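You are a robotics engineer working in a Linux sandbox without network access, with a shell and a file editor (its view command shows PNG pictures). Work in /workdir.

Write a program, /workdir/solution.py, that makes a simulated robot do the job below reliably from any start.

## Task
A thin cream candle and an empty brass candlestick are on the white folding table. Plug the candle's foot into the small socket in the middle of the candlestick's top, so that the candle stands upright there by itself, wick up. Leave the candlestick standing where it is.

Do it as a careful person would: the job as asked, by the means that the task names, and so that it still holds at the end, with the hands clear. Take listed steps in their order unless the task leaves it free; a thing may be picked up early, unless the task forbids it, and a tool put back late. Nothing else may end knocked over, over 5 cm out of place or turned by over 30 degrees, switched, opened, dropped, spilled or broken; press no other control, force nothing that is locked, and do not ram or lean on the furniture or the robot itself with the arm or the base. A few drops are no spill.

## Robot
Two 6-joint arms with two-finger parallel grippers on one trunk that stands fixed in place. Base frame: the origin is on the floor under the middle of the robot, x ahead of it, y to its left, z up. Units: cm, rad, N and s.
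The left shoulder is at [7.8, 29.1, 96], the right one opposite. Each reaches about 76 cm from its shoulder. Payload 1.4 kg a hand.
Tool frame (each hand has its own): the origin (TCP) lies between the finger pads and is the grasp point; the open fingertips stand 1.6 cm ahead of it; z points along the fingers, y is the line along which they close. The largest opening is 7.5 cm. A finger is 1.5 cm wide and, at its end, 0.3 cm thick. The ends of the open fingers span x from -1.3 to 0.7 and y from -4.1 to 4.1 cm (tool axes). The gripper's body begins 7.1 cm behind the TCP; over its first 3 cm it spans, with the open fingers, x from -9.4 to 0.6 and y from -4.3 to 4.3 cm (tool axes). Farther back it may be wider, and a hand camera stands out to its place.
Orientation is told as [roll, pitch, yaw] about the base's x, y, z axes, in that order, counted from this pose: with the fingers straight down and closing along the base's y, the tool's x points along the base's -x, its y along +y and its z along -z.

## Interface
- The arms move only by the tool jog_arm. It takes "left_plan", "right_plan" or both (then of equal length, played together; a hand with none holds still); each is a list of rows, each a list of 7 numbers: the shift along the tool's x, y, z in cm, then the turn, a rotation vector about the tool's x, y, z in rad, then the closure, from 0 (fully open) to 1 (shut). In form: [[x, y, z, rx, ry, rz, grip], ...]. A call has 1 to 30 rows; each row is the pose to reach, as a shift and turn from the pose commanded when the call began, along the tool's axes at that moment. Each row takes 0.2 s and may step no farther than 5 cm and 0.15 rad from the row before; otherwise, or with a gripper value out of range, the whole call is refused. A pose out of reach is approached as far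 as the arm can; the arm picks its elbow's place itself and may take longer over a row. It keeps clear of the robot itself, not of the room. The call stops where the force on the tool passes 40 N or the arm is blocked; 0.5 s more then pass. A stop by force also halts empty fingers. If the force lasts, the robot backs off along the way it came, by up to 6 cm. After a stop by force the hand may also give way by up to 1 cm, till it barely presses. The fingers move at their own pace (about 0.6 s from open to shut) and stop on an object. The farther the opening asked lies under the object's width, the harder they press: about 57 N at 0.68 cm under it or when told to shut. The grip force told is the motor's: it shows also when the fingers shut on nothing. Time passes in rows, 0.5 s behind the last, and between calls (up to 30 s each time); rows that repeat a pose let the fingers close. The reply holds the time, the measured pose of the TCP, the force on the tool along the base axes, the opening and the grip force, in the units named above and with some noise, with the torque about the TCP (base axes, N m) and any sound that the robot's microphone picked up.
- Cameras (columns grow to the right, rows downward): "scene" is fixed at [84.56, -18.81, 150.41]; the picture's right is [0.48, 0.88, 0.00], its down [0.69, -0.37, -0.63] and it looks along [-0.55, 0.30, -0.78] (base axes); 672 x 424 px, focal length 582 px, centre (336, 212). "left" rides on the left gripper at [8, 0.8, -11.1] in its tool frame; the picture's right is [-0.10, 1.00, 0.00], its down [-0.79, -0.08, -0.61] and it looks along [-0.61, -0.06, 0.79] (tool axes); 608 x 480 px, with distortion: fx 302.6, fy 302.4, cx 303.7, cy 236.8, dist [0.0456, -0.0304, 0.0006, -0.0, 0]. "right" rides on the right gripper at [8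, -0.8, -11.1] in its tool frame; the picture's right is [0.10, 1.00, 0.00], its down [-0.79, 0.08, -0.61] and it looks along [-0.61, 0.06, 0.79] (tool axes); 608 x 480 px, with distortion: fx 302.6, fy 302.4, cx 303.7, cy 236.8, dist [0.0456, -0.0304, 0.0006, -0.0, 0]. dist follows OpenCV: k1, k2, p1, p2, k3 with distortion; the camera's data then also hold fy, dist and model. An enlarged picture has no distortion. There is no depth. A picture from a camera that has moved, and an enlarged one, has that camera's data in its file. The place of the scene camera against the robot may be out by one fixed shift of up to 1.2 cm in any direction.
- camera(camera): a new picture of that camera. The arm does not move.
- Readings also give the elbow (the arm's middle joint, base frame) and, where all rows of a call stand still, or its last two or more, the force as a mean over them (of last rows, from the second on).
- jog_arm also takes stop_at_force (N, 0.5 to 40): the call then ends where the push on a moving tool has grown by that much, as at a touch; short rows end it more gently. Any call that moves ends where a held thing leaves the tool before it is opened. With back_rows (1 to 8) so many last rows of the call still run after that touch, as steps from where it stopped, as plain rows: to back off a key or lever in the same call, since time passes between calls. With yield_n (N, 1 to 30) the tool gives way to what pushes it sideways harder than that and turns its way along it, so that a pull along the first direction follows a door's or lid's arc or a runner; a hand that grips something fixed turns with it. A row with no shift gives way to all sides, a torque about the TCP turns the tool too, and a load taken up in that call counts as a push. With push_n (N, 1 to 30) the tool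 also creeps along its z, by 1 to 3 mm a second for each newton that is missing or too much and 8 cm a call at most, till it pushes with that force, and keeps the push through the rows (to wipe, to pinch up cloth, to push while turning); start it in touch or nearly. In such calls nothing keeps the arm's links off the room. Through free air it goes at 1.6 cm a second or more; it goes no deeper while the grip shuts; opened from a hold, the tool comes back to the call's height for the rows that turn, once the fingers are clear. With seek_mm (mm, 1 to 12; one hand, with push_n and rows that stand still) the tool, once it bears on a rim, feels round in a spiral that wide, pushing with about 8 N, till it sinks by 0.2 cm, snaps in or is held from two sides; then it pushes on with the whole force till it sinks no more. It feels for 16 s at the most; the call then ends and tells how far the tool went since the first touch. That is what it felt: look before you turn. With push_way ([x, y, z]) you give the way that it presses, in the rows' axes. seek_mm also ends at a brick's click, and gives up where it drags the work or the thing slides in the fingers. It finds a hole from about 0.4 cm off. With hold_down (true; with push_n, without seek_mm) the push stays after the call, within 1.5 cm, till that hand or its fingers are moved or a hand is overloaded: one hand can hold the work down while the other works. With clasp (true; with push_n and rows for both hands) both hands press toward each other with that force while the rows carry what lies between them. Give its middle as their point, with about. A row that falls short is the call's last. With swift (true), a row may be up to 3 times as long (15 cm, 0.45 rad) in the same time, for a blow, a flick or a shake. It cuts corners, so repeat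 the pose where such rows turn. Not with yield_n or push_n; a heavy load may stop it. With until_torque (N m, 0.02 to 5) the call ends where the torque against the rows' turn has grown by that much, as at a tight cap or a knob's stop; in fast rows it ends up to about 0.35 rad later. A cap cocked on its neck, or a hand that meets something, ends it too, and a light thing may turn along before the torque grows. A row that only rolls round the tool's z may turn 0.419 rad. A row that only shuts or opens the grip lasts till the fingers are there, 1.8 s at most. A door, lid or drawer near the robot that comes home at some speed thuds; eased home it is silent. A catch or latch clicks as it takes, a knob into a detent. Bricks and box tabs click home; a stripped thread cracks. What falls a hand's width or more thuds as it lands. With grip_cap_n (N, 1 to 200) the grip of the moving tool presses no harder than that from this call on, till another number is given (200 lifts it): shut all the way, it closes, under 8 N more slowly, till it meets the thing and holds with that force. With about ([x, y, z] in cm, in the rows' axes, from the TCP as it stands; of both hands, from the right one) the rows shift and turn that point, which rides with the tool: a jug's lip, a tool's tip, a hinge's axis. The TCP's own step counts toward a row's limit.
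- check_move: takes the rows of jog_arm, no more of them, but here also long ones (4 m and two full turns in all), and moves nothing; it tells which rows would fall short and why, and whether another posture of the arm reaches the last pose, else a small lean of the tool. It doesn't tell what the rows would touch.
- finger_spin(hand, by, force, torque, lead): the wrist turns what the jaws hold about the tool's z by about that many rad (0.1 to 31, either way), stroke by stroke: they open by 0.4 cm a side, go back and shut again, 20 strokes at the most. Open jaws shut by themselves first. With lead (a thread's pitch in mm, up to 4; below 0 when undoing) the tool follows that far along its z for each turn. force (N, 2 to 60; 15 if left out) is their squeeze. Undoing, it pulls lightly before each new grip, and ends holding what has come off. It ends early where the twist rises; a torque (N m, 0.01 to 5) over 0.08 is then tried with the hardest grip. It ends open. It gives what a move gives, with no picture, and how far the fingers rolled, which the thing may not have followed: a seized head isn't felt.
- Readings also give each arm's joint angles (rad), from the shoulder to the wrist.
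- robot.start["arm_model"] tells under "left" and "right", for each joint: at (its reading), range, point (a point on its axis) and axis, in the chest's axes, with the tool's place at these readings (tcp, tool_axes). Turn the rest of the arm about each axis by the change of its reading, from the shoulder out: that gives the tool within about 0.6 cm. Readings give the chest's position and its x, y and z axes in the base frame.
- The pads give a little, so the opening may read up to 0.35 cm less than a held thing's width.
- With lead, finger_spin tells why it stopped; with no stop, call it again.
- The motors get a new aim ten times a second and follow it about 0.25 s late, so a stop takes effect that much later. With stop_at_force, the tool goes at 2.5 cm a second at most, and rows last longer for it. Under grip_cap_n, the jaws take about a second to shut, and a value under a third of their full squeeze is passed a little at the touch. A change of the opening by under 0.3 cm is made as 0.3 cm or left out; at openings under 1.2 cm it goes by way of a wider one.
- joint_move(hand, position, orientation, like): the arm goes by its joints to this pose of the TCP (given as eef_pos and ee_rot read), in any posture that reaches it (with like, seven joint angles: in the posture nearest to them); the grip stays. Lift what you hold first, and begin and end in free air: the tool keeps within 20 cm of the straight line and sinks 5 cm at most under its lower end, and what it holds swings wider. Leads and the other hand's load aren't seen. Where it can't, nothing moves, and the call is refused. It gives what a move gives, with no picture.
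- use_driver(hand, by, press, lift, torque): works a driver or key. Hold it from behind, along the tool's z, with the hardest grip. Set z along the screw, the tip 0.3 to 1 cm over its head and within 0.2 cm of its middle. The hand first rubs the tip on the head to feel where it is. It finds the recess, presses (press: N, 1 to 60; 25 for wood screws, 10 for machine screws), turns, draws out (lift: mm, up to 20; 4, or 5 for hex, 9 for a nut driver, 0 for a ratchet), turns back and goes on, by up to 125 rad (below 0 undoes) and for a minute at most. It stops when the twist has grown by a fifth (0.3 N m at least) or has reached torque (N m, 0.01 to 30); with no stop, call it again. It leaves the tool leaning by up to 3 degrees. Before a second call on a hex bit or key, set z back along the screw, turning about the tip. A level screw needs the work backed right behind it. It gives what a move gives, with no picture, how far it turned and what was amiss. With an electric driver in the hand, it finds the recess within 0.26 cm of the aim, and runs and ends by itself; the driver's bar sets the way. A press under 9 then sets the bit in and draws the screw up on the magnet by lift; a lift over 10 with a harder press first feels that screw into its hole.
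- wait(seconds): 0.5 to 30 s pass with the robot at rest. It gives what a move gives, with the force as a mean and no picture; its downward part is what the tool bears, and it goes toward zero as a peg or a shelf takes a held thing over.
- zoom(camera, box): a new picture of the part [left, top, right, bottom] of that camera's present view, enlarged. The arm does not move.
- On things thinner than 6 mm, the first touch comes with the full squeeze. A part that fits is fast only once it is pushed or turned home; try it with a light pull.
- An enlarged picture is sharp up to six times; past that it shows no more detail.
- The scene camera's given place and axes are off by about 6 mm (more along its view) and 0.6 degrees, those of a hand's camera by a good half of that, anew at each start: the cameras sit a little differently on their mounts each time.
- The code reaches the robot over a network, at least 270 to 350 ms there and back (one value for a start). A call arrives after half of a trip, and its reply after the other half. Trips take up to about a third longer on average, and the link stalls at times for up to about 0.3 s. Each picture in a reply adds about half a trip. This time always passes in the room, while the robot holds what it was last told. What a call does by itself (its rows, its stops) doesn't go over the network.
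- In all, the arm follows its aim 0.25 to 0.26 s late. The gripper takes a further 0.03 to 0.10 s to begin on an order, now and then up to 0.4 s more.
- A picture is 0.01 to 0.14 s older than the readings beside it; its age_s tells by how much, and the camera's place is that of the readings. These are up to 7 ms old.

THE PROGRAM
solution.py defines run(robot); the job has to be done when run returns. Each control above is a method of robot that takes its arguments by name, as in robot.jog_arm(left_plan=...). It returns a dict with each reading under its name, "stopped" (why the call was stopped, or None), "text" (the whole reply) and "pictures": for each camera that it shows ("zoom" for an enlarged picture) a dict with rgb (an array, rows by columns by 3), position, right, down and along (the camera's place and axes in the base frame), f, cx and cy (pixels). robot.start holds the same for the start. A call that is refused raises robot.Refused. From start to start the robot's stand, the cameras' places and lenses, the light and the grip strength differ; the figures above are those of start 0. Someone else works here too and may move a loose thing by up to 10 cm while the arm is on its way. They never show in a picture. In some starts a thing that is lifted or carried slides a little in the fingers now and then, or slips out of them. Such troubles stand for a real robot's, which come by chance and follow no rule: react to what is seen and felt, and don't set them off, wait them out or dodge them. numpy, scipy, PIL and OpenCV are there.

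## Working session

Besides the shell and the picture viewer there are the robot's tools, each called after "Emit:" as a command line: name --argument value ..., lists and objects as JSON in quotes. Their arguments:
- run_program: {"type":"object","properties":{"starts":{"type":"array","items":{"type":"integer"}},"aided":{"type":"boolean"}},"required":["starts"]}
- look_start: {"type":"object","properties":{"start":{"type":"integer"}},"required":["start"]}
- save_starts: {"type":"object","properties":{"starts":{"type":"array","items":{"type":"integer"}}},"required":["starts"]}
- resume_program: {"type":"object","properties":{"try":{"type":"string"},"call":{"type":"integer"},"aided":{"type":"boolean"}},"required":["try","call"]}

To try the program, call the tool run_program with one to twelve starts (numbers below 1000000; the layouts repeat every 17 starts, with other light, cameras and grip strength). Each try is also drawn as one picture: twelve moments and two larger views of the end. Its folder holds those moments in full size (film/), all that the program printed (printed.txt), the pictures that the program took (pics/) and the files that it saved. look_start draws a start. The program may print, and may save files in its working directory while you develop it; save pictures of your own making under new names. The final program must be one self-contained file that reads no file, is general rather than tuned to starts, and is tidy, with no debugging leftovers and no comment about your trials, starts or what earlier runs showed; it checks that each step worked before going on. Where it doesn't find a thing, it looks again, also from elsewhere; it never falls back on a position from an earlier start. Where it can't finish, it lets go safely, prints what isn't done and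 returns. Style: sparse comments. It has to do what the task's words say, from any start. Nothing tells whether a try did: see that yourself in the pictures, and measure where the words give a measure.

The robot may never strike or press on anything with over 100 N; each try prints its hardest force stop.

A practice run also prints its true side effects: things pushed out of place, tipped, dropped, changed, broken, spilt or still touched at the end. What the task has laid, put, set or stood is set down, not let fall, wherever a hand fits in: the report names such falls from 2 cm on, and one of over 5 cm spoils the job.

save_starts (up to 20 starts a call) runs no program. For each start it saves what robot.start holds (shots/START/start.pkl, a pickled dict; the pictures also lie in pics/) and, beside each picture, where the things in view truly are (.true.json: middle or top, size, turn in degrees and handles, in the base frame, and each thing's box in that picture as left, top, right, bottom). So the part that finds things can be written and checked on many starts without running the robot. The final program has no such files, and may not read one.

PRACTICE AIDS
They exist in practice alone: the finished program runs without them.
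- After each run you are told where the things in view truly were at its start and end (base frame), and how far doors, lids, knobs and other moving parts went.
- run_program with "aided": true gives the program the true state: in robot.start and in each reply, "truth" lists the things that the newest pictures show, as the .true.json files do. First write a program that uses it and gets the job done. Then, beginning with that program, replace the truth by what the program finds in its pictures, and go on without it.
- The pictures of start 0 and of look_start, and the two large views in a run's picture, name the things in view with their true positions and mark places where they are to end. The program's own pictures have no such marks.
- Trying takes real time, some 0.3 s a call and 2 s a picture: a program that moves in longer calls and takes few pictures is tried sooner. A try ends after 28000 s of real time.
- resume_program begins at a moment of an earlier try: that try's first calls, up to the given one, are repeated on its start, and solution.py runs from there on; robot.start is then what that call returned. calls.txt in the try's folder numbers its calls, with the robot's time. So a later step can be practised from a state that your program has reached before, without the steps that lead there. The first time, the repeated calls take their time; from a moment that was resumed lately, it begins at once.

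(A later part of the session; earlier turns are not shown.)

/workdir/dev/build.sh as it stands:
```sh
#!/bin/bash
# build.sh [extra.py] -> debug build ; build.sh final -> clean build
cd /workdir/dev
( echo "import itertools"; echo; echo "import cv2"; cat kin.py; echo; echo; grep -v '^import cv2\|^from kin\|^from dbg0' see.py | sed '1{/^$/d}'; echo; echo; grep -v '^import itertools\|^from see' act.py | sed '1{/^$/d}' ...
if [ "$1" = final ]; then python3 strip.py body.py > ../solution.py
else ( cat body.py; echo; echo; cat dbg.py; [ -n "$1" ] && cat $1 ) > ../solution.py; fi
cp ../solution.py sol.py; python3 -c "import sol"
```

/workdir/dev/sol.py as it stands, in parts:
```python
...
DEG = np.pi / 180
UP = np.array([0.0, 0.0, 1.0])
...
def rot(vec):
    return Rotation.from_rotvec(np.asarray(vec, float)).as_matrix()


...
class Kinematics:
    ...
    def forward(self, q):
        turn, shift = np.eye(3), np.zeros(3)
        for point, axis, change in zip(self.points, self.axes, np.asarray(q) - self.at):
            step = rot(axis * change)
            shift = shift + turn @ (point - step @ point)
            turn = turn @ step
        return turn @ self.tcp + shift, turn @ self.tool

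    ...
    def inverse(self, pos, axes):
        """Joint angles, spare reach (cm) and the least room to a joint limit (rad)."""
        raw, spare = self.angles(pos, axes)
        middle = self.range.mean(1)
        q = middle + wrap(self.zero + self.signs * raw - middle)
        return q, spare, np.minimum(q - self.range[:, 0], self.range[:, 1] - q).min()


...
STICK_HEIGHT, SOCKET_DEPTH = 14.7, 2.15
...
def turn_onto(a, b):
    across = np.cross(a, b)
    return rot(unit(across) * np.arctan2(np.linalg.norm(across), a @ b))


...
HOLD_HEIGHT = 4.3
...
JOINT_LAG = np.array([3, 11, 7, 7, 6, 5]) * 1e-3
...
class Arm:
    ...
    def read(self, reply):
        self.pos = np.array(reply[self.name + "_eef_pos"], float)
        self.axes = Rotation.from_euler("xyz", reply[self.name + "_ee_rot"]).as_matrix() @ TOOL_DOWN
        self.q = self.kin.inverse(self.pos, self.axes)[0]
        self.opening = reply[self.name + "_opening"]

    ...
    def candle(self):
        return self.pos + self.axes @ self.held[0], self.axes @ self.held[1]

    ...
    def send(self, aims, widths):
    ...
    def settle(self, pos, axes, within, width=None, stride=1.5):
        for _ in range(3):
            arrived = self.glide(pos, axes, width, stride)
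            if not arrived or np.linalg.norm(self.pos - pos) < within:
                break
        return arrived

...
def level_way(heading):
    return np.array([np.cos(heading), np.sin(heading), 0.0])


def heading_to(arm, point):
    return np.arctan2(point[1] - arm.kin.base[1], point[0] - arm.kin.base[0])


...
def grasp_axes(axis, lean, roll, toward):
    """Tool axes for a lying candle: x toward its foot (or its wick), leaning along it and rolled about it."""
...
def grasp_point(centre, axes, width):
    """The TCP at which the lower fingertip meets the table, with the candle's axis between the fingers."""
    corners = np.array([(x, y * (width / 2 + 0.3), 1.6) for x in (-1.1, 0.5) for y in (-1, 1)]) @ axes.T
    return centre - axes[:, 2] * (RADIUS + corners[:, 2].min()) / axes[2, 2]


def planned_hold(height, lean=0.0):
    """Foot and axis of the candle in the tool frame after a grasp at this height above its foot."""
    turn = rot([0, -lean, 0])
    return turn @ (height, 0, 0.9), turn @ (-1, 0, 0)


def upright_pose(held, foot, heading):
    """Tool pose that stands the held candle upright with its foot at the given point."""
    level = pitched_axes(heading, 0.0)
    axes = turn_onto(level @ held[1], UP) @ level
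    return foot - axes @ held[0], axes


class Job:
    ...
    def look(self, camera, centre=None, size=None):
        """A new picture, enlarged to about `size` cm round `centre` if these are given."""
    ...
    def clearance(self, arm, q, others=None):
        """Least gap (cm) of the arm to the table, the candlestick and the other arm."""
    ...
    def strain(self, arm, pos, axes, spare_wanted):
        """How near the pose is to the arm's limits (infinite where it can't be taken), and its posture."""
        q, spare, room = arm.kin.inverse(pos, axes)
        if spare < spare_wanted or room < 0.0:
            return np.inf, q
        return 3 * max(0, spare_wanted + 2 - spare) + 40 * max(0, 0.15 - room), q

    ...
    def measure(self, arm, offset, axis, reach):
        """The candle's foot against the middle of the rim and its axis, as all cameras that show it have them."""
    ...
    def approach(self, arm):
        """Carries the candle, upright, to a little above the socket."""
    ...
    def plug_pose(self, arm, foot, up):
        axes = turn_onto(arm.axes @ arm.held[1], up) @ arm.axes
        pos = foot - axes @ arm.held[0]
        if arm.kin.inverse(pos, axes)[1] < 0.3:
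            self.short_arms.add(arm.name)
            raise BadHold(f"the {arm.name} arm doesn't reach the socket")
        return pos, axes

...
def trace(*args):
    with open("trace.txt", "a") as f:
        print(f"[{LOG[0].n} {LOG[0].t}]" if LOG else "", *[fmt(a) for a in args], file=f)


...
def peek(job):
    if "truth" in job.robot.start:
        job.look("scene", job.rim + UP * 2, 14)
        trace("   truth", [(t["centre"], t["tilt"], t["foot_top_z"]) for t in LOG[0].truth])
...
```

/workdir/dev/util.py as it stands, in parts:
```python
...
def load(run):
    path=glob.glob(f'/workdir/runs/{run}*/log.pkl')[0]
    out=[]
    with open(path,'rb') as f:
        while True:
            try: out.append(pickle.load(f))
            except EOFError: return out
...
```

```bash
cd /workdir/runs; for s in 0 1 3; do grep 'RESULT\|truth' 015_start$s/trace.txt | cut -c1-260; echo; done
```

```text
[132 165.6] RESULT (0 0 0) IN  (13 13 13 13 13) [ 1.19 -3.86] [0.07 0.04 1.55] [-0.05  0.07  0.49] [-0.06  0.   -0.09] [-0.06  0.03 -0.14] [-0.07 -0.02 -0.75] seen None
[133 165.6]    truth (((62.30 7.90 94.80) 5 (89.90 99.70)) ((62.00 8.00 83.40) 0 (76.00 90.70)))
[247 289.3] RESULT (0 0 0) out (13 13 13 13 13 13) [ 0.39 -1.19] [0.23 0.01 2.41] [0.03 0.1  0.  ] [ 0.17 -0.03  0.04] [ 0.31 -0.   -0.01] [ 0.42  0.02 -0.06] seen None
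[248 289.3]    truth (((62.60 8.00 95.50) 4 (90.70 100.40)) ((62.00 8.00 83.30) 0 (76.00 90.70)))
[282 327.1] RESULT (0 0 0) out (13) [ 1.94 -3.74] [0.05 0.01 1.05] [ 0.08 -0.09  0.3 ] [ 0.06 -0.21 -0.08] [ 0.16 -0.11 -0.11] [ 0.35 -0.1  -0.09] seen None
[283 327.1]    truth (((62.60 8.00 95.50) 4 (90.70 100.40)) ((62.00 8.00 83.30) 0 (76.00 90.70)))
[393 448.6] RESULT (0 0 0) IN  (13 13 13 13 13 13) [ 1.86 -3.73] [ 0.03 -0.1   1.12] [ 0.   -0.18  0.06] [-0.03 -0.11 -0.45] [-0.02 -0.13 -0.65] [-0.08 -0.1  -1.06] seen None
[394 448.6]    truth (((62.30 7.90 94.50) 5 (89.60 99.40)) ((62.00 8.00 83.30) 0 (76.00 90.70)))
[477 541.8] RESULT (7 0.05 0) IN  (13 13 13 13) [ 6.68 -0.15] [0.03 0.02 1.13] [-0.14  0.06  0.06] [-0.15  0.09 -0.12] [-0.04 -0.06 -0.45] [-0.05 -0.06 -0.74] seen None
[478 541.8]    truth (((62.50 8.30 94.70) 8 (89.90 99.60)) ((62.00 8.00 83.30) 0 (76.00 90.70)))
[544 615.3] RESULT (7 0.05 0) IN  (13 13 13) [ 6.73 -0.28] [0.01 0.03 1.54] [-0.16  0.09  0.06] [-0.06  0.06 -0.13] [-0.04  0.05 -0.37] [-0.02  0.   -0.8 ] seen None
[545 615.3]    truth (((62.50 8.30 94.70) 8 (89.80 99.60)) ((62.00 8.00 83.40) 0 (76.00 90.70)))
[599 675.3] RESULT (7 0.05 0) IN  (13 13) [5.64 1.37] [ 0.12 -0.01  2.02] [-0.06 -0.17  0.13] [-0.09 -0.13 -0.08] [-0.05 -0.1  -0.21] [-0.04 -0.06 -0.79] seen None
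[600 675.3]    truth (((61.90 8.00 94.70) 8 (89.80 99.60)) ((61.30 7.70 83.40) 0 (76.00 90.70)))
[664 745.8] RESULT (7 0.05 0) IN  (13 13 13) [7.82 0.39] [ 0.01 -0.04  1.26] [-0.1  -0.05  0.36] [-0.05 -0.06 -0.12] [-0.06 -0.1  -0.19] [-0.06 -0.11 -0.8 ] seen None
[665 745.8]    truth (((61.60 7.90 94.70) 9 (89.80 99.60)) ((61.10 7.50 83.30) 0 (76.00 90.70)))
[778 871.9] RESULT (13 0.12 0) IN  (13 13 13 13 13 13) [13.35  0.38] [-0.03 -0.02  0.95] [-0.26  0.01  0.38] [-0.28 -0.04  0.03] [-0.19 -0.1  -0.05] [-0.07 -0.1  -0.34] [-0.04 -0.1  -0.53] seen None
[779 871.9]    truth (((62.00 8.10 94.90) 14 (90.00 99.80)) ((61.10 7.50 83.40) 0 (76.00 90.70)))
[829 926.8] RESULT (13 0.12 0) IN  (13 13) [12.97 -0.29] [-0.06  0.04  1.48] [-0.14 -0.    0.5 ] [-0.14  0.12  0.04] [-0.08  0.02 -0.23] [-0.04  0.04 -0.54] [ 0.1   0.05 -0.56] seen None
[830 926.8]    truth (((62.10 8.20 94.90) 14 (90.00 99.80)) ((61.10 7.60 83.40) 1 (76.00 90.80)))
[884 988.0] RESULT (13 0.12 0) IN  (13 13) [11.84  2.19] [ 0.   -0.04  1.68] [-0.16 -0.07  0.41] [-0.19 -0.07 -0.  ] [-0.1  -0.09 -0.15] [-0.02 -0.07 -0.56] [-0.01 -0.08 -0.54] seen None
[885 988.0]    truth (((61.60 8.00 94.90) 14 (90.00 99.80)) ((60.80 7.40 83.40) 0 (76.00 90.70)))
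[955 1063.5] RESULT (13 0.12 0) out (13 13 13) [13.2   2.72] [0.01 0.03 2.3 ] [-0.23  0.04  0.32] [-0.22  0.06  0.11] [-0.09  0.12 -0.02] [-0.12  0.22 -0.47] [ 0.02  0.13 -0.44] seen None
[956 1063.5]    truth (((61.30 7.70 94.90) 15 (90.00 99.80)) ((60.30 7.00 83.40) 1 (76.00 90.80)))
[965 1073.9]    truth (((61.20 7.60 96.70) 14 (91.80 101.60)) ((60.20 7.00 83.30) 0 (76.00 90.70)))

[157 178.9] RESULT (0 0 0) out (13 13 13 13 13 13) [-0.52  0.16] [0.09 0.09 2.22] [-0.    0.07 -0.14] [ 0.03  0.17 -0.16] [ 0.06  0.24 -0.17] [ 0.2   0.06 -0.2 ] seen [ 0.19  0.21 -0.03]
[158 178.9]    truth (((67.00 8.30 95.50) 1 (90.70 100.30)) ((67.00 8.00 83.30) 0 (76.00 90.70)))
[277 299.8] RESULT (0 0 0) out (13 13 13 13 13 13) [-1.43  1.4 ] [-0.12 -0.02  1.74] [-0.24 -0.09  0.14] [-0.22 -0.   -0.16] [-0.16 -0.01 -0.23] [-0.03 -0.14 -0.2 ] seen [-0.1   0.12 -0.03]
[278 299.8]    truth (((66.90 8.20 95.50) 1 (90.70 100.30)) ((67.00 8.00 83.40) 0 (76.00 90.70)))
[332 356.1] RESULT (0 0 0) IN  (13 13) [-0.59  0.42] [ 0.02 -0.04  2.07] [-0.16  0.05  0.48] [-0.14 -0.22  0.3 ] [-0.18 -0.21 -0.14] [-0.19 -0.04 -0.21] [-0.05 -0.01 -0.21] [-0.04 -0.04 -0.76] seen None
[333 356.1]    truth (((67.00 8.10 94.90) 2 (90.10 99.70)) ((67.00 8.00 83.40) 0 (76.00 90.70)))
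[423 445.9] RESULT (0 0 0) out (13 13 13 13) [-0.69  0.03] [0.04 0.   2.25] [-0.12 -0.09  0.27] [-0.15 -0.02 -0.22] [-0.11 -0.16 -0.23] [-0.11 -0.16 -0.25] seen [-0.14  0.01 -0.04]
[424 445.9]    truth (((66.90 8.00 95.50) 1 (90.70 100.30)) ((67.00 8.00 83.30) 0 (76.00 90.70)))
[459 485.6] RESULT (7 0.05 0) IN  (13) [6.54 0.86] [-0.   -0.    1.06] [-0.05 -0.01 -0.03] [-0.08  0.01 -0.32] [-0.05 -0.07 -0.87] seen None
[460 485.6]    truth (((67.40 8.40 94.70) 8 (89.80 99.60)) ((67.00 8.00 83.40) 0 (76.00 90.70)))
[512 539.1] RESULT (7 0.05 0) IN  (13 13) [6.25 1.27] [-0.   -0.    1.65] [-0.06  0.05  0.21] [-0.03  0.03 -0.38] [-0.03  0.12 -0.94] seen None
[513 539.1]    truth (((67.30 8.40 94.70) 8 (89.80 99.60)) ((66.90 8.00 83.40) 0 (76.00 90.70)))
[538 563.8] RESULT (7 0.05 0) out () [6.35 0.84] [-0.04 -0.04  1.66] [-0.21  0.08  0.28] [-0.13  0.07 -0.06] [-0.06  0.07 -0.13] [-0.02  0.07 -0.35] seen None
[539 563.8]    truth (((66.80 8.10 95.20) 8 (90.20 100.10)) ((66.30 7.70 83.30) 0 (76.00 90.70)))
[626 654.4] RESULT (7 0.05 0) IN  (13 13 13 13) [6.35 0.74] [-0.    0.    1.87] [-0.17  0.01  0.09] [-0.11 -0.03 -0.25] [-0.08  0.01 -0.38] [-0.06 -0.02 -0.93] seen None
[627 654.4]    truth (((66.80 8.10 94.70) 8 (89.80 99.60)) ((66.30 7.70 83.30) 0 (76.00 90.70)))
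[652 680.6] RESULT (13 0.12 0) out () [13.9   0.38] [-0.04  0.    0.93] [-0.1  -0.15 -0.08] [-0.03  0.08  0.02] [ 0.11 -0.05 -0.01] [ 0.13 -0.14 -0.26] seen [ 0.06 -0.12  0.1 ]
[653 680.6]    truth (((66.90 8.30 95.30) 14 (90.40 100.30)) ((65.90 7.60 83.40) 1 (76.00 90.80)))
[694 725.6] RESULT (13 0.12 0) IN  (13) [11.9   0.98] [-0.04  0.02  1.96] [-0.17 -0.11  0.27] [-0.14 -0.09 -0.07] [ 0.   -0.03 -0.26] [-0.   -0.08 -0.55] seen None
[695 725.6]    truth (((66.60 8.00 94.90) 14 (90.00 99.90)) ((65.60 7.40 83.40) 0 (76.00 90.70)))
[801 837.1] RESULT (13 0.12 0) IN  (13 13 13 13 13) [12.98 -0.24] [-0.04 -0.02  1.49] [-0.14  0.11  0.13] [-0.15 -0.03 -0.19] [-0.1  -0.03 -0.56] [-0.06 -0.03 -0.58] seen None
[802 837.1]    truth (((66.40 7.90 95.00) 14 (90.00 99.90)) ((65.50 7.40 83.40) 0 (76.00 90.70)))
[921 960.7] RESULT (13 0.12 0) IN  (13 13 13 13 13 13) [13.31 -1.15] [-0.1   0.23  2.05] [-0.1   0.09  0.24] [-0.08 -0.   -0.03] [-0.08  0.03 -0.06] [-0.05  0.01 -0.61] seen None
[922 960.7]    truth (((66.20 7.80 95.00) 15 (90.00 99.90)) ((65.20 7.20 83.40) 0 (76.00 90.70)))
[930 968.8]    truth (((66.10 7.70 96.20) 15 (91.20 101.10)) ((65.20 7.20 83.30) 0 (76.00 90.70)))

[141 153.3] RESULT (0 0 0) out (13 13 13 13 13 13) [0.39 0.39] [0.02 0.04 0.73] [-0.04  0.09  0.01] [ 0.21  0.17 -0.08] [ 0.3   0.07 -0.1 ] [ 0.37  0.12 -0.11] seen None
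[142 153.3]    truth (((67.30 13.30 95.50) 1 (90.70 100.20)) ((67.00 13.00 83.30) 0 (76.00 90.70)))
[178 190.0] RESULT (0 0 0) IN  (13) [0.05 0.47] [0.08 0.01 1.72] [-0.13  0.12 -0.27] [-0.12  0.14 -0.86] seen None
[179 190.0]    truth (((67.10 13.10 94.60) 2 (89.80 99.40)) ((67.00 13.00 83.40) 0 (76.00 90.70)))
[250 258.2] RESULT (0 0 0) IN  (13 13 13) [-0.32 -0.14] [ 0.1  -0.04  2.42] [-0.13 -0.01  0.08] [-0.15  0.    0.06] [-0.1   0.01 -0.63] [-0.18 -0.03 -1.4 ] seen None
[251 258.2]    truth (((67.10 13.10 94.00) 2 (89.20 98.80)) ((67.00 13.00 83.40) 0 (76.00 90.70)))
[270 277.3] RESULT (0 0 0) IN  () [0.89 0.41] [ 0.07 -0.01  0.93] [-0.08  0.02  0.08] [-0.12  0.19 -0.34] [-0.1   0.1  -0.85] seen None
[271 277.3]    truth (((67.10 13.10 94.70) 2 (89.90 99.50)) ((67.00 13.00 83.30) 0 (76.00 90.70)))
[293 323.3]    truth (((47.80 6.00 77.00) 90 (75.70 78.40)) ((67.00 13.00 83.30) 0 (76.00 90.70)))
[404 465.7] RESULT (0 0 0) IN  (13 13) [-1.15  0.15] [ 0.15 -0.03  1.44] [-0.04 -0.09  0.34] [-0.12 -0.   -0.26] [-0.14  0.01 -0.83] seen None
[405 465.7]    truth (((67.00 12.90 94.60) 1 (89.80 99.40)) ((67.00 13.00 83.30) 0 (76.00 90.70)))
[422 482.4] RESULT (0 0 0) IN  () [-0.87  0.14] [ 0.13 -0.    1.21] [-0.01  0.02  0.28] [-0.08  0.03  0.07] [-0.16  0.   -0.49] [-0.16 -0.06 -0.91] seen None
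[423 482.4]    truth (((67.00 13.00 94.60) 1 (89.80 99.40)) ((67.00 13.00 83.30) 0 (76.00 90.70)))
[542 595.6] RESULT (0 0 0) out (13 13 13 13 13 13) [-2.24  0.42] [ 0.13 -0.03  2.14] [-0.02 -0.1   0.3 ] [ 0.02 -0.17  0.07] [ 0.07 -0.12  0.03] [ 0.09 -0.09 -0.  ] seen [ 0.16  0.   -0.07]
[543 595.6]    truth (((67.10 13.00 95.50) 1 (90.70 100.20)) ((67.00 13.00 83.30) 0 (76.00 90.70)))
[663 710.5] RESULT (0 0 0) out (13 13 13 13 13 13) [-2.75  0.48] [0.05 0.17 1.9 ] [-0.05  0.03  0.3 ] [-0.04  0.09  0.05] [-0.01  0.1  -0.  ] [ 0.1   0.08 -0.03] seen [0.2  0.07 0.25]
[664 710.5]    truth (((67.10 13.10 95.50) 1 (90.70 100.30)) ((67.00 13.00 83.30) 0 (76.00 90.70)))
[735 779.4] RESULT (7 0.05 0) out (13 13 13) [ 7.34 -0.3 ] [ 0.08 -0.02  1.32] [-0.09 -0.03  0.28] [-0.06  0.03  0.05] [0.04 0.01 0.03] [ 0.11 -0.03  0.04] seen [ 0.07 -0.12  0.2 ]
[736 779.4]    truth (((67.80 12.60 95.60) 8 (90.70 100.50)) ((67.10 13.00 83.40) 1 (76.00 90.80)))
[803 845.1] RESULT (7 0.05 0) IN  (13 13 13) [ 7.93 -0.25] [0.01 0.   1.17] [-0.08 -0.02 -0.01] [-0.1  -0.02 -0.53] [-0.12  0.   -0.74] seen None
[804 845.1]    truth (((67.70 12.80 94.70) 10 (89.80 99.70)) ((67.00 13.00 83.40) 0 (76.00 90.70)))
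[825 863.8] RESULT (7 0.05 0) out () [ 8.29 -0.53] [ 0.06 -0.01  1.01] [ 0.09 -0.    0.2 ] [0.16 0.05 0.02] [ 0.28  0.1  -0.01] [ 0.39 -0.03 -0.03] seen [ 0.56 -0.03  0.21]
[826 863.8]    truth (((67.80 12.70 95.50) 8 (90.60 100.40)) ((66.70 13.00 83.30) 0 (76.00 90.70)))
[933 967.1] RESULT (7 0.05 0) out (13 13 13 13 13) [ 6.67 -0.27] [ 0.1  -0.08  1.79] [ 0.06 -0.1   0.22] [0.2  0.1  0.17] [0.26 0.03 0.12] [ 0.34 -0.05  0.09] seen [ 0.36 -0.01  0.2 ]
[934 967.1]    truth (((67.60 12.80 95.60) 7 (90.70 100.50)) ((66.70 13.00 83.40) 0 (76.00 90.70)))
[987 1021.5] RESULT (13 0.12 0) IN  (13 13) [12.53 -0.66] [-0.04  0.01  1.37] [-0.16  0.08  0.14] [-0.16  0.06 -0.12] [-0.2   0.03 -0.53] [-0.   -0.02 -0.55] seen None
[988 1021.5]    truth (((67.90 12.60 94.90) 14 (89.90 99.80)) ((66.80 13.00 83.40) 1 (76.00 90.80)))
[1031 1061.8] RESULT (13 0.12 0) out (13) [11.44  0.49] [0.05 0.02 1.97] [-0.28  0.07 -0.04] [-0.19  0.05 -0.24] [-0.16  0.06 -0.46] [-0.16  0.05 -0.49] seen None
[1032 1061.8]    truth (((67.30 12.90 94.90) 14 (89.90 99.80)) ((66.30 13.10 83.40) 0 (76.00 90.70)))
[1050 1080.9] RESULT (13 0.12 0) IN  () [12.42  0.51] [-0.07 -0.01  1.13] [-0.3  -0.01  0.11] [-0.27 -0.   -0.12] [-0.2  -0.05 -0.5 ] [-0.16 -0.02 -0.54] seen None
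[1051 1080.9]    truth (((67.30 12.90 94.90) 14 (89.90 99.80)) ((66.30 13.10 83.40) 0 (76.00 90.70)))
[1069 1098.5] RESULT (13 0.12 0) IN  () [12.45  0.45] [-0.02 -0.01  1.2 ] [-0.26 -0.05  0.28] [-0.24 -0.05 -0.15] [-0.22  0.   -0.25] [-0.17  0.07 -0.52] seen None
[1070 1098.5]    truth (((67.30 12.80 94.90) 14 (90.00 99.90)) ((66.20 13.10 83.30) 0 (76.00 90.70)))
[1077 1105.0]    truth (((67.20 12.90 96.30) 13 (91.30 101.20)) ((66.20 13.10 83.30) 0 (76.00 90.70)))
```

```bash
cd /workdir/dev; cat > x8.py <<'E'
def plug(self, arm):
    self.approach(arm)
    out = level_way(heading_to(arm, self.rim)); side = np.cross(UP, out); B = np.array([out, side, UP])
    f0 = arm.candle()[0]
    j0 = None
    def note(name, reply):
        nonlocal j0
        arm.read(reply)
        j = np.array(reply["right_joint angles"])
        j0 = j if j0 is None else j0
        trace("N", name, B @ (arm.candle()[0] - f0), np.rint((j - j0) * 1000).astype(int))
    r = self.robot
    for _ in range(6): note("wait", r.wait(seconds=0.5))
    for _ in range(8): note("zero", r.jog_arm(right_plan=[[0, 0, 0, 0, 0, 0, 1]]))
    for _ in range(4): note("zero x6", r.jog_arm(right_plan=[[0, 0, 0, 0, 0, 0, 1]] * 6))
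    for _ in range(4): note("other", r.jog_arm(left_plan=[[0, 0, 0, 0, 0, 0, 0]]))
    for _ in range(3): note("wait", r.wait(seconds=3))
    for _ in range(5):
        self.look("right")
        trace("N cam", B @ (arm.candle()[0] - f0))
    rim, up = self.seen_rim["left"]
    for _ in range(6):
        note("zero", r.jog_arm(right_plan=[[0, 0, 0, 0, 0, 0, 1]]))
        foot, read_axis = arm.candle()
        o = self.measure(arm, foot - self.rim, UP, 3.0)[0]
        trace("N seen", B @ o, "read", B @ (arm.candle()[0] - f0))
    raise SystemExit
Job.plug = plug
E
./build.sh x8.py
```

```text
(no output)
```

Emit:
run_program --starts '[1]' --aided true

```text
start 1: the program ran to its end; ended at 122 s after 89 calls; force stops 0; side effects: candle is still touched; picture: runs/016_start1/film.png
truly, at the start (base frame, cm): wax candle middle [60.0, -5.8, 77.0], turned 0.0 degrees; brass candlestick middle [67.0, 8.0, 83.3], turned 0.0 degrees
truly, at the end (base frame, cm): wax candle middle [68.0, 7.9, 97.1], turned 93.0 degrees; brass candlestick middle [67.0, 8.0, 83.3], turned 0.0 degrees
```

```bash
cd /workdir/runs; grep '\] N ' 016_start1/trace.txt | cut -c1-160
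```

```text
[36 59.2] N wait [0.   0.   0.02] [0 0 0 0 0 0 0]
[37 60.6] N wait [0.01 0.01 0.03] [0 0 0 0 0 0 0]
[38 61.9] N wait [0.01 0.   0.03] [0 0 0 0 2 0 0]
[39 63.5] N wait [0.02 0.01 0.03] [0 0 0 0 2 0 0]
[40 64.8] N wait [0.02 0.01 0.04] [0 0 0 0 2 0 0]
[41 66.2] N wait [0.04 0.02 0.04] [ 0  0  0 -2  2  0  0]
[42 67.3] N zero [0.04 0.02 0.04] [ 0  0  0 -2  2  0  0]
[43 68.3] N zero [0.04 0.02 0.04] [ 0  0  0 -2  2  0  0]
[44 69.4] N zero [0.05 0.03 0.  ] [ 0  1  0 -4  4  0  0]
[45 70.4] N zero [0.05 0.03 0.03] [ 0  1  0 -4  4  0  0]
[46 71.5] N zero [0.05 0.03 0.03] [ 0  1  0 -4  4  0  0]
[47 72.5] N zero [0.05 0.03 0.04] [ 0  1  0 -4  4  0  0]
[48 73.6] N zero [0.05 0.04 0.04] [ 0  1  0 -4  4  0  0]
[49 74.6] N zero [0.05 0.04 0.04] [ 0  1  0 -6  4  0  0]
[50 76.7] N zero x6 [0.05 0.05 0.04] [ 0  1  0 -6  4  0  0]
[51 78.8] N zero x6 [0.05 0.05 0.05] [ 0  1  0 -6  4  0  0]
[52 80.8] N zero x6 [0.07 0.06 0.05] [ 0  3  0 -6  4  0  0]
[53 82.8] N zero x6 [0.08 0.05 0.05] [ 0  3  0 -7  4  0  0]
[54 83.9] N other [0.08 0.06 0.05] [ 0  3  0 -7  4  0  0]
[55 85.0] N other [0.08 0.06 0.05] [ 0  3  0 -7  4  0  0]
[56 86.0] N other [0.08 0.06 0.05] [ 0  3  0 -7  4  0  0]
[57 87.1] N other [0.09 0.07 0.05] [ 0  3  0 -7  4  0  0]
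[58 90.9] N wait [0.09 0.07 0.05] [ 0  3  0 -7  4  0  0]
[59 94.8] N wait [0.1  0.07 0.05] [ 0  3  0 -9  4  0  0]
[60 98.6] N wait [0.13 0.07 0.05] [ 0  5  0 -9  4  0  0]
[61 98.6] N cam [0.13 0.11 0.1 ]
[62 98.6] N cam [0.13 0.11 0.1 ]
[63 98.6] N cam [0.14 0.1  0.1 ]
[64 98.6] N cam [0.14 0.1  0.1 ]
[65 98.6] N cam [0.14 0.1  0.1 ]
[66 102.6] N zero [0.14 0.07 0.04] [ 0  5  0 -9  4  0  0]
[69 102.6] N seen [ 0.48 -0.4   1.67] read [0.12 0.1  0.09]
[70 105.9] N zero [0.12 0.07 0.03] [ 0  5  0 -9  5  0  0]
[73 105.9] N seen [ 0.49 -0.41  1.67] read [0.11 0.11 0.08]
[74 109.3] N zero [0.12 0.07 0.02] [  0   5   0 -11   5   0   0]
[77 109.3] N seen [ 0.49 -0.4   1.66] read [0.11 0.11 0.07]
[78 112.7] N zero [0.12 0.08 0.01] [  0   5   0 -11   5   0   0]
[81 112.7] N seen [ 0.49 -0.38  1.66] read [0.11 0.12 0.08]
[82 116.2] N zero [0.11 0.08 0.02] [  0   5   0 -11   5   0  -2]
[85 116.2] N seen [ 0.49 -0.39  1.65] read [0.13 0.11 0.06]
[86 119.5] N zero [0.12 0.08 0.01] [  0   7   0 -11   5   0  -2]
[89 119.5] N seen [ 0.5  -0.38  1.64] read [0.12 0.12 0.05]
```

```bash
cd /workdir/dev; ls ../shots | tr '\n' ' '; cat > t_lean.py <<'E'
import pickle, sol
from sol import *
sol.trace=lambda *a:None
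class R: pass
for s,stick in ((0,(62,8)),(1,(67,8)),(2,(72,8)),(3,(67,13))):
    r=R(); r.start=pickle.load(open(f'../shots/{s}/start.pkl','rb'))
    job=Job(r); arm=job.arms['right']; job.rim=np.array([*stick,90.7])
    foot=np.array([stick[0]-7,stick[1]-13.8+4.75,77]); axis=np.array([0,-1.,0])
    h=heading_to(arm,job.rim); side=np.cross(UP,level_way(h))
    print(s)
    for lean in (-22,-15,-10,-5,0,7):
        held=planned_hold(HOLD_HEIGHT,lean*DEG)
        sp=[]
        for t in (0,10):
            pos,axes=upright_pose(held,job.rim,h); axes=rot(side*t*DEG)@axes
            q,spare,room=arm.kin.inverse(job.rim-axes@held[0],axes); sp.append((round(spare,1),round(room,2),round(job.clearance(arm,q),1)))
        o=[]
        for roll in range(-36,37,4):
            axes=grasp_axes(axis,lean*DEG,roll*DEG,1)
            st,q=job.strain(arm,grasp_point(foot+axis*HOLD_HEIGHT,axes,2.0),axes,1.5)
            if np.isfinite(st): o.append((round(st+0.3*abs(roll)+0.015*roll**2+2*max(0,abs(roll)-28),1),roll,round(job.clearance(arm,q),1)))
        print('  ',lean,sp,min(o) if o else None)
E
python3 t_lean.py | sed 's/np.float64//g'
```

```text
0 1 10 11 12 13 14 15 16 2 3 4 5 6 7 8 9 0
   -22 [((10.4), (0.11), (3.8)), ((10.5), (0.38), (3.8))] None
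   -15 [((11.1), (0.27), (3.8)), ((10.4), (0.58), (3.8))] None
   -10 [((11.3), (0.41), (3.7)), ((10.0), (0.73), (3.7))] ((12.6), 12, (2.3))
   -5 [((11.2), (0.55), (3.7)), ((9.3), (0.89), (3.7))] ((10.0), 12, (2.2))
   0 [((10.8), (0.7), (3.6)), ((8.3), (1.06), (3.6))] ((6.2), 8, (2.2))
   7 [((9.7), (0.93), (3.5)), ((6.6), (1.22), (3.5))] ((3.9), 4, (2.3))
1
   -22 [((6.2), (0.27), (3.8)), ((6.3), (0.54), (3.8))] None
   -15 [((6.9), (0.43), (3.8)), ((6.2), (0.73), (3.7))] None
   -10 [((7.1), (0.56), (3.7)), ((5.8), (0.88), (3.7))] ((20.4), 24, (1.8))
   -5 [((7.0), (0.7), (3.7)), ((5.1), (1.04), (3.6))] ((16.8), 20, (1.8))
   0 [((6.6), (0.85), (3.6)), ((4.2), (1.02), (3.6))] ((13.6), 20, (1.7))
   7 [((5.5), (1.08), (3.5)), ((2.5), (0.83), (3.5))] ((9.8), 16, (1.8))
2
   -22 [((2.0), (0.51), (3.8)), ((2.0), (0.73), (3.8))] None
   -15 [((2.6), (0.65), (3.8)), ((1.9), (0.75), (3.7))] ((53.2), 36, (1.2))
   -10 [((2.8), (0.77), (3.7)), ((1.5), (0.69), (3.7))] ((39.6), 32, (1.3))
   -5 [((2.7), (0.83), (3.7)), ((0.9), (0.57), (3.6))] ((27.4), 28, (1.5))
   0 [((2.3), (0.8), (3.6)), ((-0.0), (0.2), (3.6))] ((23.9), 28, (1.3))
   7 [((1.3), (0.65), (3.5)), ((-1.7), (0.2), (3.2))] ((21.4), 28, (1.3))
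3
   -22 [((3.5), (0.41), (3.8)), ((3.5), (0.67), (3.8))] None
   -15 [((4.2), (0.56), (3.8)), ((3.4), (0.86), (3.8))] None
   -10 [((4.3), (0.68), (3.7)), ((3.0), (0.9), (3.7))] None
   -5 [((4.2), (0.82), (3.7)), ((2.4), (0.82), (3.7))] ((38.9), 32, (1.3))
   0 [((3.8), (0.94), (3.6)), ((1.5), (0.68), (3.6))] ((22.2), 24, (1.5))
   7 [((2.8), (0.87), (3.5)), ((-0.2), (0.21), (3.5))] ((17.6), 20, (1.7))
```

```bash
cd /workdir/dev; cat > x9.py <<'E'
def slopes(arm):
    def foot(q):
        p, r = arm.kin.forward(q)
        return p + r @ arm.held[0]
    return np.array([(foot(arm.q + 1e-3 * e) - foot(arm.q)) / 1e-3 for e in np.eye(6)]).T

def shift_joints(arm, change, rows=1):
    arm.send([arm.aim + np.asarray(change) * (k + 1) / rows for k in range(rows)], [0] * rows)
    arm.lead = np.clip(arm.aim - arm.q, -JOINT_LAG, JOINT_LAG)

def trim(arm, spot, within=0.05):
    n = 0
    for n in range(5):
        s = slopes(arm)[:2, 3:5]
        step = np.linalg.solve(s, (spot - arm.candle()[0])[:2])
        step *= np.abs(step) * np.linalg.norm(s, axis=0) > within
        if not step.any():
            break
        shift_joints(arm, [0, 0, 0, *np.clip(0.7 * step + 0.002 * np.sign(step), -0.02, 0.02), 0])
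    return n

def raise_to(arm, z):
    for _ in range(20):
        if arm.candle()[0][2] >= z:
            return
        shift_joints(arm, [0, -max(0.008, arm.aim[1] - arm.q[1] + 0.012), 0, 0, 0, 0], 2)
    raise SystemExit

def plug(self, arm):
    self.approach(arm)
    state = dict(rim=self.rim, up=UP)
    def update(reach):
        foot, read_axis = arm.candle()
        offset, axis, misfit, doubt = self.measure(arm, foot - state["rim"], turn_onto(state["up"], UP) @ read_axis, reach)
        arm.read(self.robot.wait(seconds=0.5))
        foot, read_axis = arm.candle()
        state.update(rim=foot - offset, up=turn_onto(axis, read_axis) @ UP)
        return offset, axis
    update(3.0)
    out = level_way(heading_to(arm, state["rim"])); side = np.cross(UP, out); B = np.array([out, side, UP])
    for lean, d, e in TRIALS:
        way = side * np.sign(lean)
        tilt = rot(-out * lean * DEG) @ rot(-side * 1.5 * DEG)
        want = -d * way + e * out
        counts = []
        miss, askew = np.ones(3), 1
        for k in range(8):
            if np.abs(miss[:2]).max() > 0.3 or askew > 2.5 * DEG:
                arm.settle(*self.plug_pose(arm, state["rim"] + UP * 1.4 + want + 0.1 * out, tilt @ state["up"]), 0.3, stride=0.6)
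                counts.append("S")
            else:
                counts.append(trim(arm, state["rim"] + want + drift))
            raise_to(arm, state["rim"][2] + 0.8)
            offset, axis = update(1.0)
            drift = slopes(arm)[:, 1] / slopes(arm)[2, 1] * offset[2]
            miss, askew = B @ (offset - drift - want), np.linalg.norm(axis - tilt @ UP)
            if np.abs(miss[:2]).max() < 0.08 and askew < 3 * DEG:
                break
        rim = state["rim"]
        log = [B @ (arm.candle()[0] - rim)]
        for k in range(16):
            shift_joints(arm, [0, max(0.007, arm.q[1] + 0.012 - arm.aim[1]), 0, 0, 0, 0])
            log.append(B @ (arm.candle()[0] - rim))
            if log[-1][2] < 0.25:
                break
        log = [log[0], log[-1]]
        roll = -np.arcsin(axis @ side) * np.sign(np.cross(arm.axes[:, 2], UP) @ side) * arm.kin.signs[5] * SIGN
        z0, a0 = log[-1][2], arm.aim[1]
        for share, drag in ((0.08, 0.0), (0.08, 0.1), (0.08, 0.15), (0.2, 0.1), (0.28, 0.05), (0.28, 0.0), (0, 0), (0, 0), (0, 0), (0, 0)):
            s = slopes(arm)
            error = (rim + drag * way - arm.candle()[0]) @ side
            j5 = (0.6 * error - roll * share * s[:, 5] @ side) / (s[:, 4] @ side)
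            blocked = (arm.aim[1] - a0) * -s[2, 1] - (z0 - log[-1][2])
            if log[-1][2] < -SOCKET_DEPTH + 0.15 and not share:
                break
            shift_joints(arm, [0, 0.007 * (blocked < 1.2 or not share), 0, 0, j5, roll * share], 2)
            log.append(B @ (arm.candle()[0] - rim))
            if len(log) >= 6 and log[-1][2] > -0.4:
                break
        ok = log[-1][2] < -1.6
        trace("RESULT", (lean, d, e), "IN " if ok else "out", counts, np.degrees(B @ axis)[:2], *log)
        peek(self)
        raise_to(arm, rim[2] + 0.8)
    peek(self)
    raise SystemExit
Job.plug = plug
SIGN = 1
TRIALS = [(10, 0.15, -0.03), (-10, 0.15, -0.03)] * 4
E
python3 - <<'E'
import pickle, sys
sys.path.insert(0,'/workdir/dev')
import sol
from sol import *
class R: pass
r=R(); r.start=pickle.load(open('/workdir/shots/1/start.pkl','rb'))
for n in ('right','left'):
    arm=Arm(r,n); print(arm.kin.signs)
    held=planned_hold(4.3); rim=np.array([67,8,90.7]); h=heading_to(arm,rim); out=level_way(h); side=np.cross(UP,out)
    q=arm.kin.inverse(*upright_pose(held,rim,h))[0]
    def f(q):
        p,r=arm.kin.forward(q); return np.concatenate([np.array([out,side,UP])@(p+r@held[0]), np.array([out,side])@(r@held[1])])
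    print(np.array([(f(q+1e-3*e)-f(q))/1e-3 for e in np.eye(6)]), np.cross(arm.kin.forward(q)[1][:,2],UP)@side)
E
```

```text
[ 1.  1.  1.  1. -1. -1.]
[[ -0.04  71.89   0.    -0.     0.  ]
 [ -5.35   0.   -69.88   1.    -0.  ]
 [-19.64   0.   -47.68   1.    -0.  ]
 [ -8.72   0.   -24.93   1.    -0.  ]
 [ -0.   -17.54   0.    -0.    -0.  ]
 [  0.     8.7    0.01  -0.    -1.  ]] -0.9999999998209229
[-1.  1.  1.  1.  1.  1.]
[[ -0.03 -64.87   0.    -0.    -0.  ]
 [ -5.34  -0.   -62.87   1.     0.  ]
 [-24.44  -0.   -44.64   1.     0.  ]
 [ -8.72  -0.   -24.92   1.     0.  ]
 [ -0.01  17.53   0.     0.    -0.  ]
 [  0.    -8.7    0.01  -0.     1.  ]] -0.9999999938493007
```

```bash
cd /workdir/dev; python3 - <<'E'
s=open('x9.py').read()
s=s.replace("return p + r @ arm.held[0]","return np.concatenate([p + r @ arm.held[0], r @ arm.held[1]])")
s=s.replace("slopes(arm)[:, 1] / slopes","slopes(arm)[:3, 1] / slopes")
s=s.replace("roll = -np.arcsin(axis @ side) * np.sign(np.cross(arm.axes[:, 2], UP) @ side) * arm.kin.signs[5] * SIGN","roll = -(axis @ side) / (slopes(arm)[3:, 5] @ side)")
s=s.replace("s = slopes(arm)\n","s = slopes(arm)[:3]\n")
open('x9.py','w').write(s)
E
./build.sh x9.py
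```

```text
(no output)
```

Emit:
run_program --starts '[0,1,2,3]' --aided true

```text
start 0: the program ran to its end; ended at 374 s after 294 calls; force stops 0; side effects: candle is still touched; picture: runs/017_start0/film.png
truly, at the start (base frame, cm): wax candle middle [55.0, -5.8, 77.0], turned 0.0 degrees; brass candlestick middle [62.0, 8.0, 83.3], turned 0.0 degrees
truly, at the end (base frame, cm): wax candle middle [61.7, 7.7, 96.4], turned 112.0 degrees; brass candlestick middle [61.7, 7.8, 83.3], turned 1.0 degrees

start 1: the program ran to its end; ended at 408 s after 344 calls; force stops 0; side effects: candle is still touched; picture: runs/017_start1/film.png
truly, at the start (base frame, cm): wax candle middle [60.0, -5.8, 77.0], turned 0.0 degrees; brass candlestick middle [67.0, 8.0, 83.3], turned 0.0 degrees
truly, at the end (base frame, cm): wax candle middle [65.8, 6.8, 96.6], turned 84.0 degrees; brass candlestick middle [65.8, 7.3, 83.3], turned 2.0 degrees

start 2: the program ran to its end; ended at 356 s after 299 calls; force stops 0; side effects: candle is still touched; picture: runs/017_start2/film.png
truly, at the start (base frame, cm): wax candle middle [65.0, -5.8, 77.0], turned 0.0 degrees; brass candlestick middle [72.0, 8.0, 83.3], turned 0.0 degrees
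truly, at the end (base frame, cm): wax candle middle [72.0, 7.9, 96.4], turned 68.0 degrees; brass candlestick middle [72.0, 8.0, 83.3], turned -1.0 degrees

start 3: the program ran to its end; ended at 327 s after 288 calls; force stops 0; side effects: candle is still touched; picture: runs/017_start3/film.png
truly, at the start (base frame, cm): wax candle middle [60.0, -0.8, 77.0], turned 0.0 degrees; brass candlestick middle [67.0, 13.0, 83.3], turned 0.0 degrees
truly, at the end (base frame, cm): wax candle middle [66.8, 12.5, 96.9], turned 94.0 degrees; brass candlestick middle [66.7, 12.8, 83.3], turned 0.0 degrees
```

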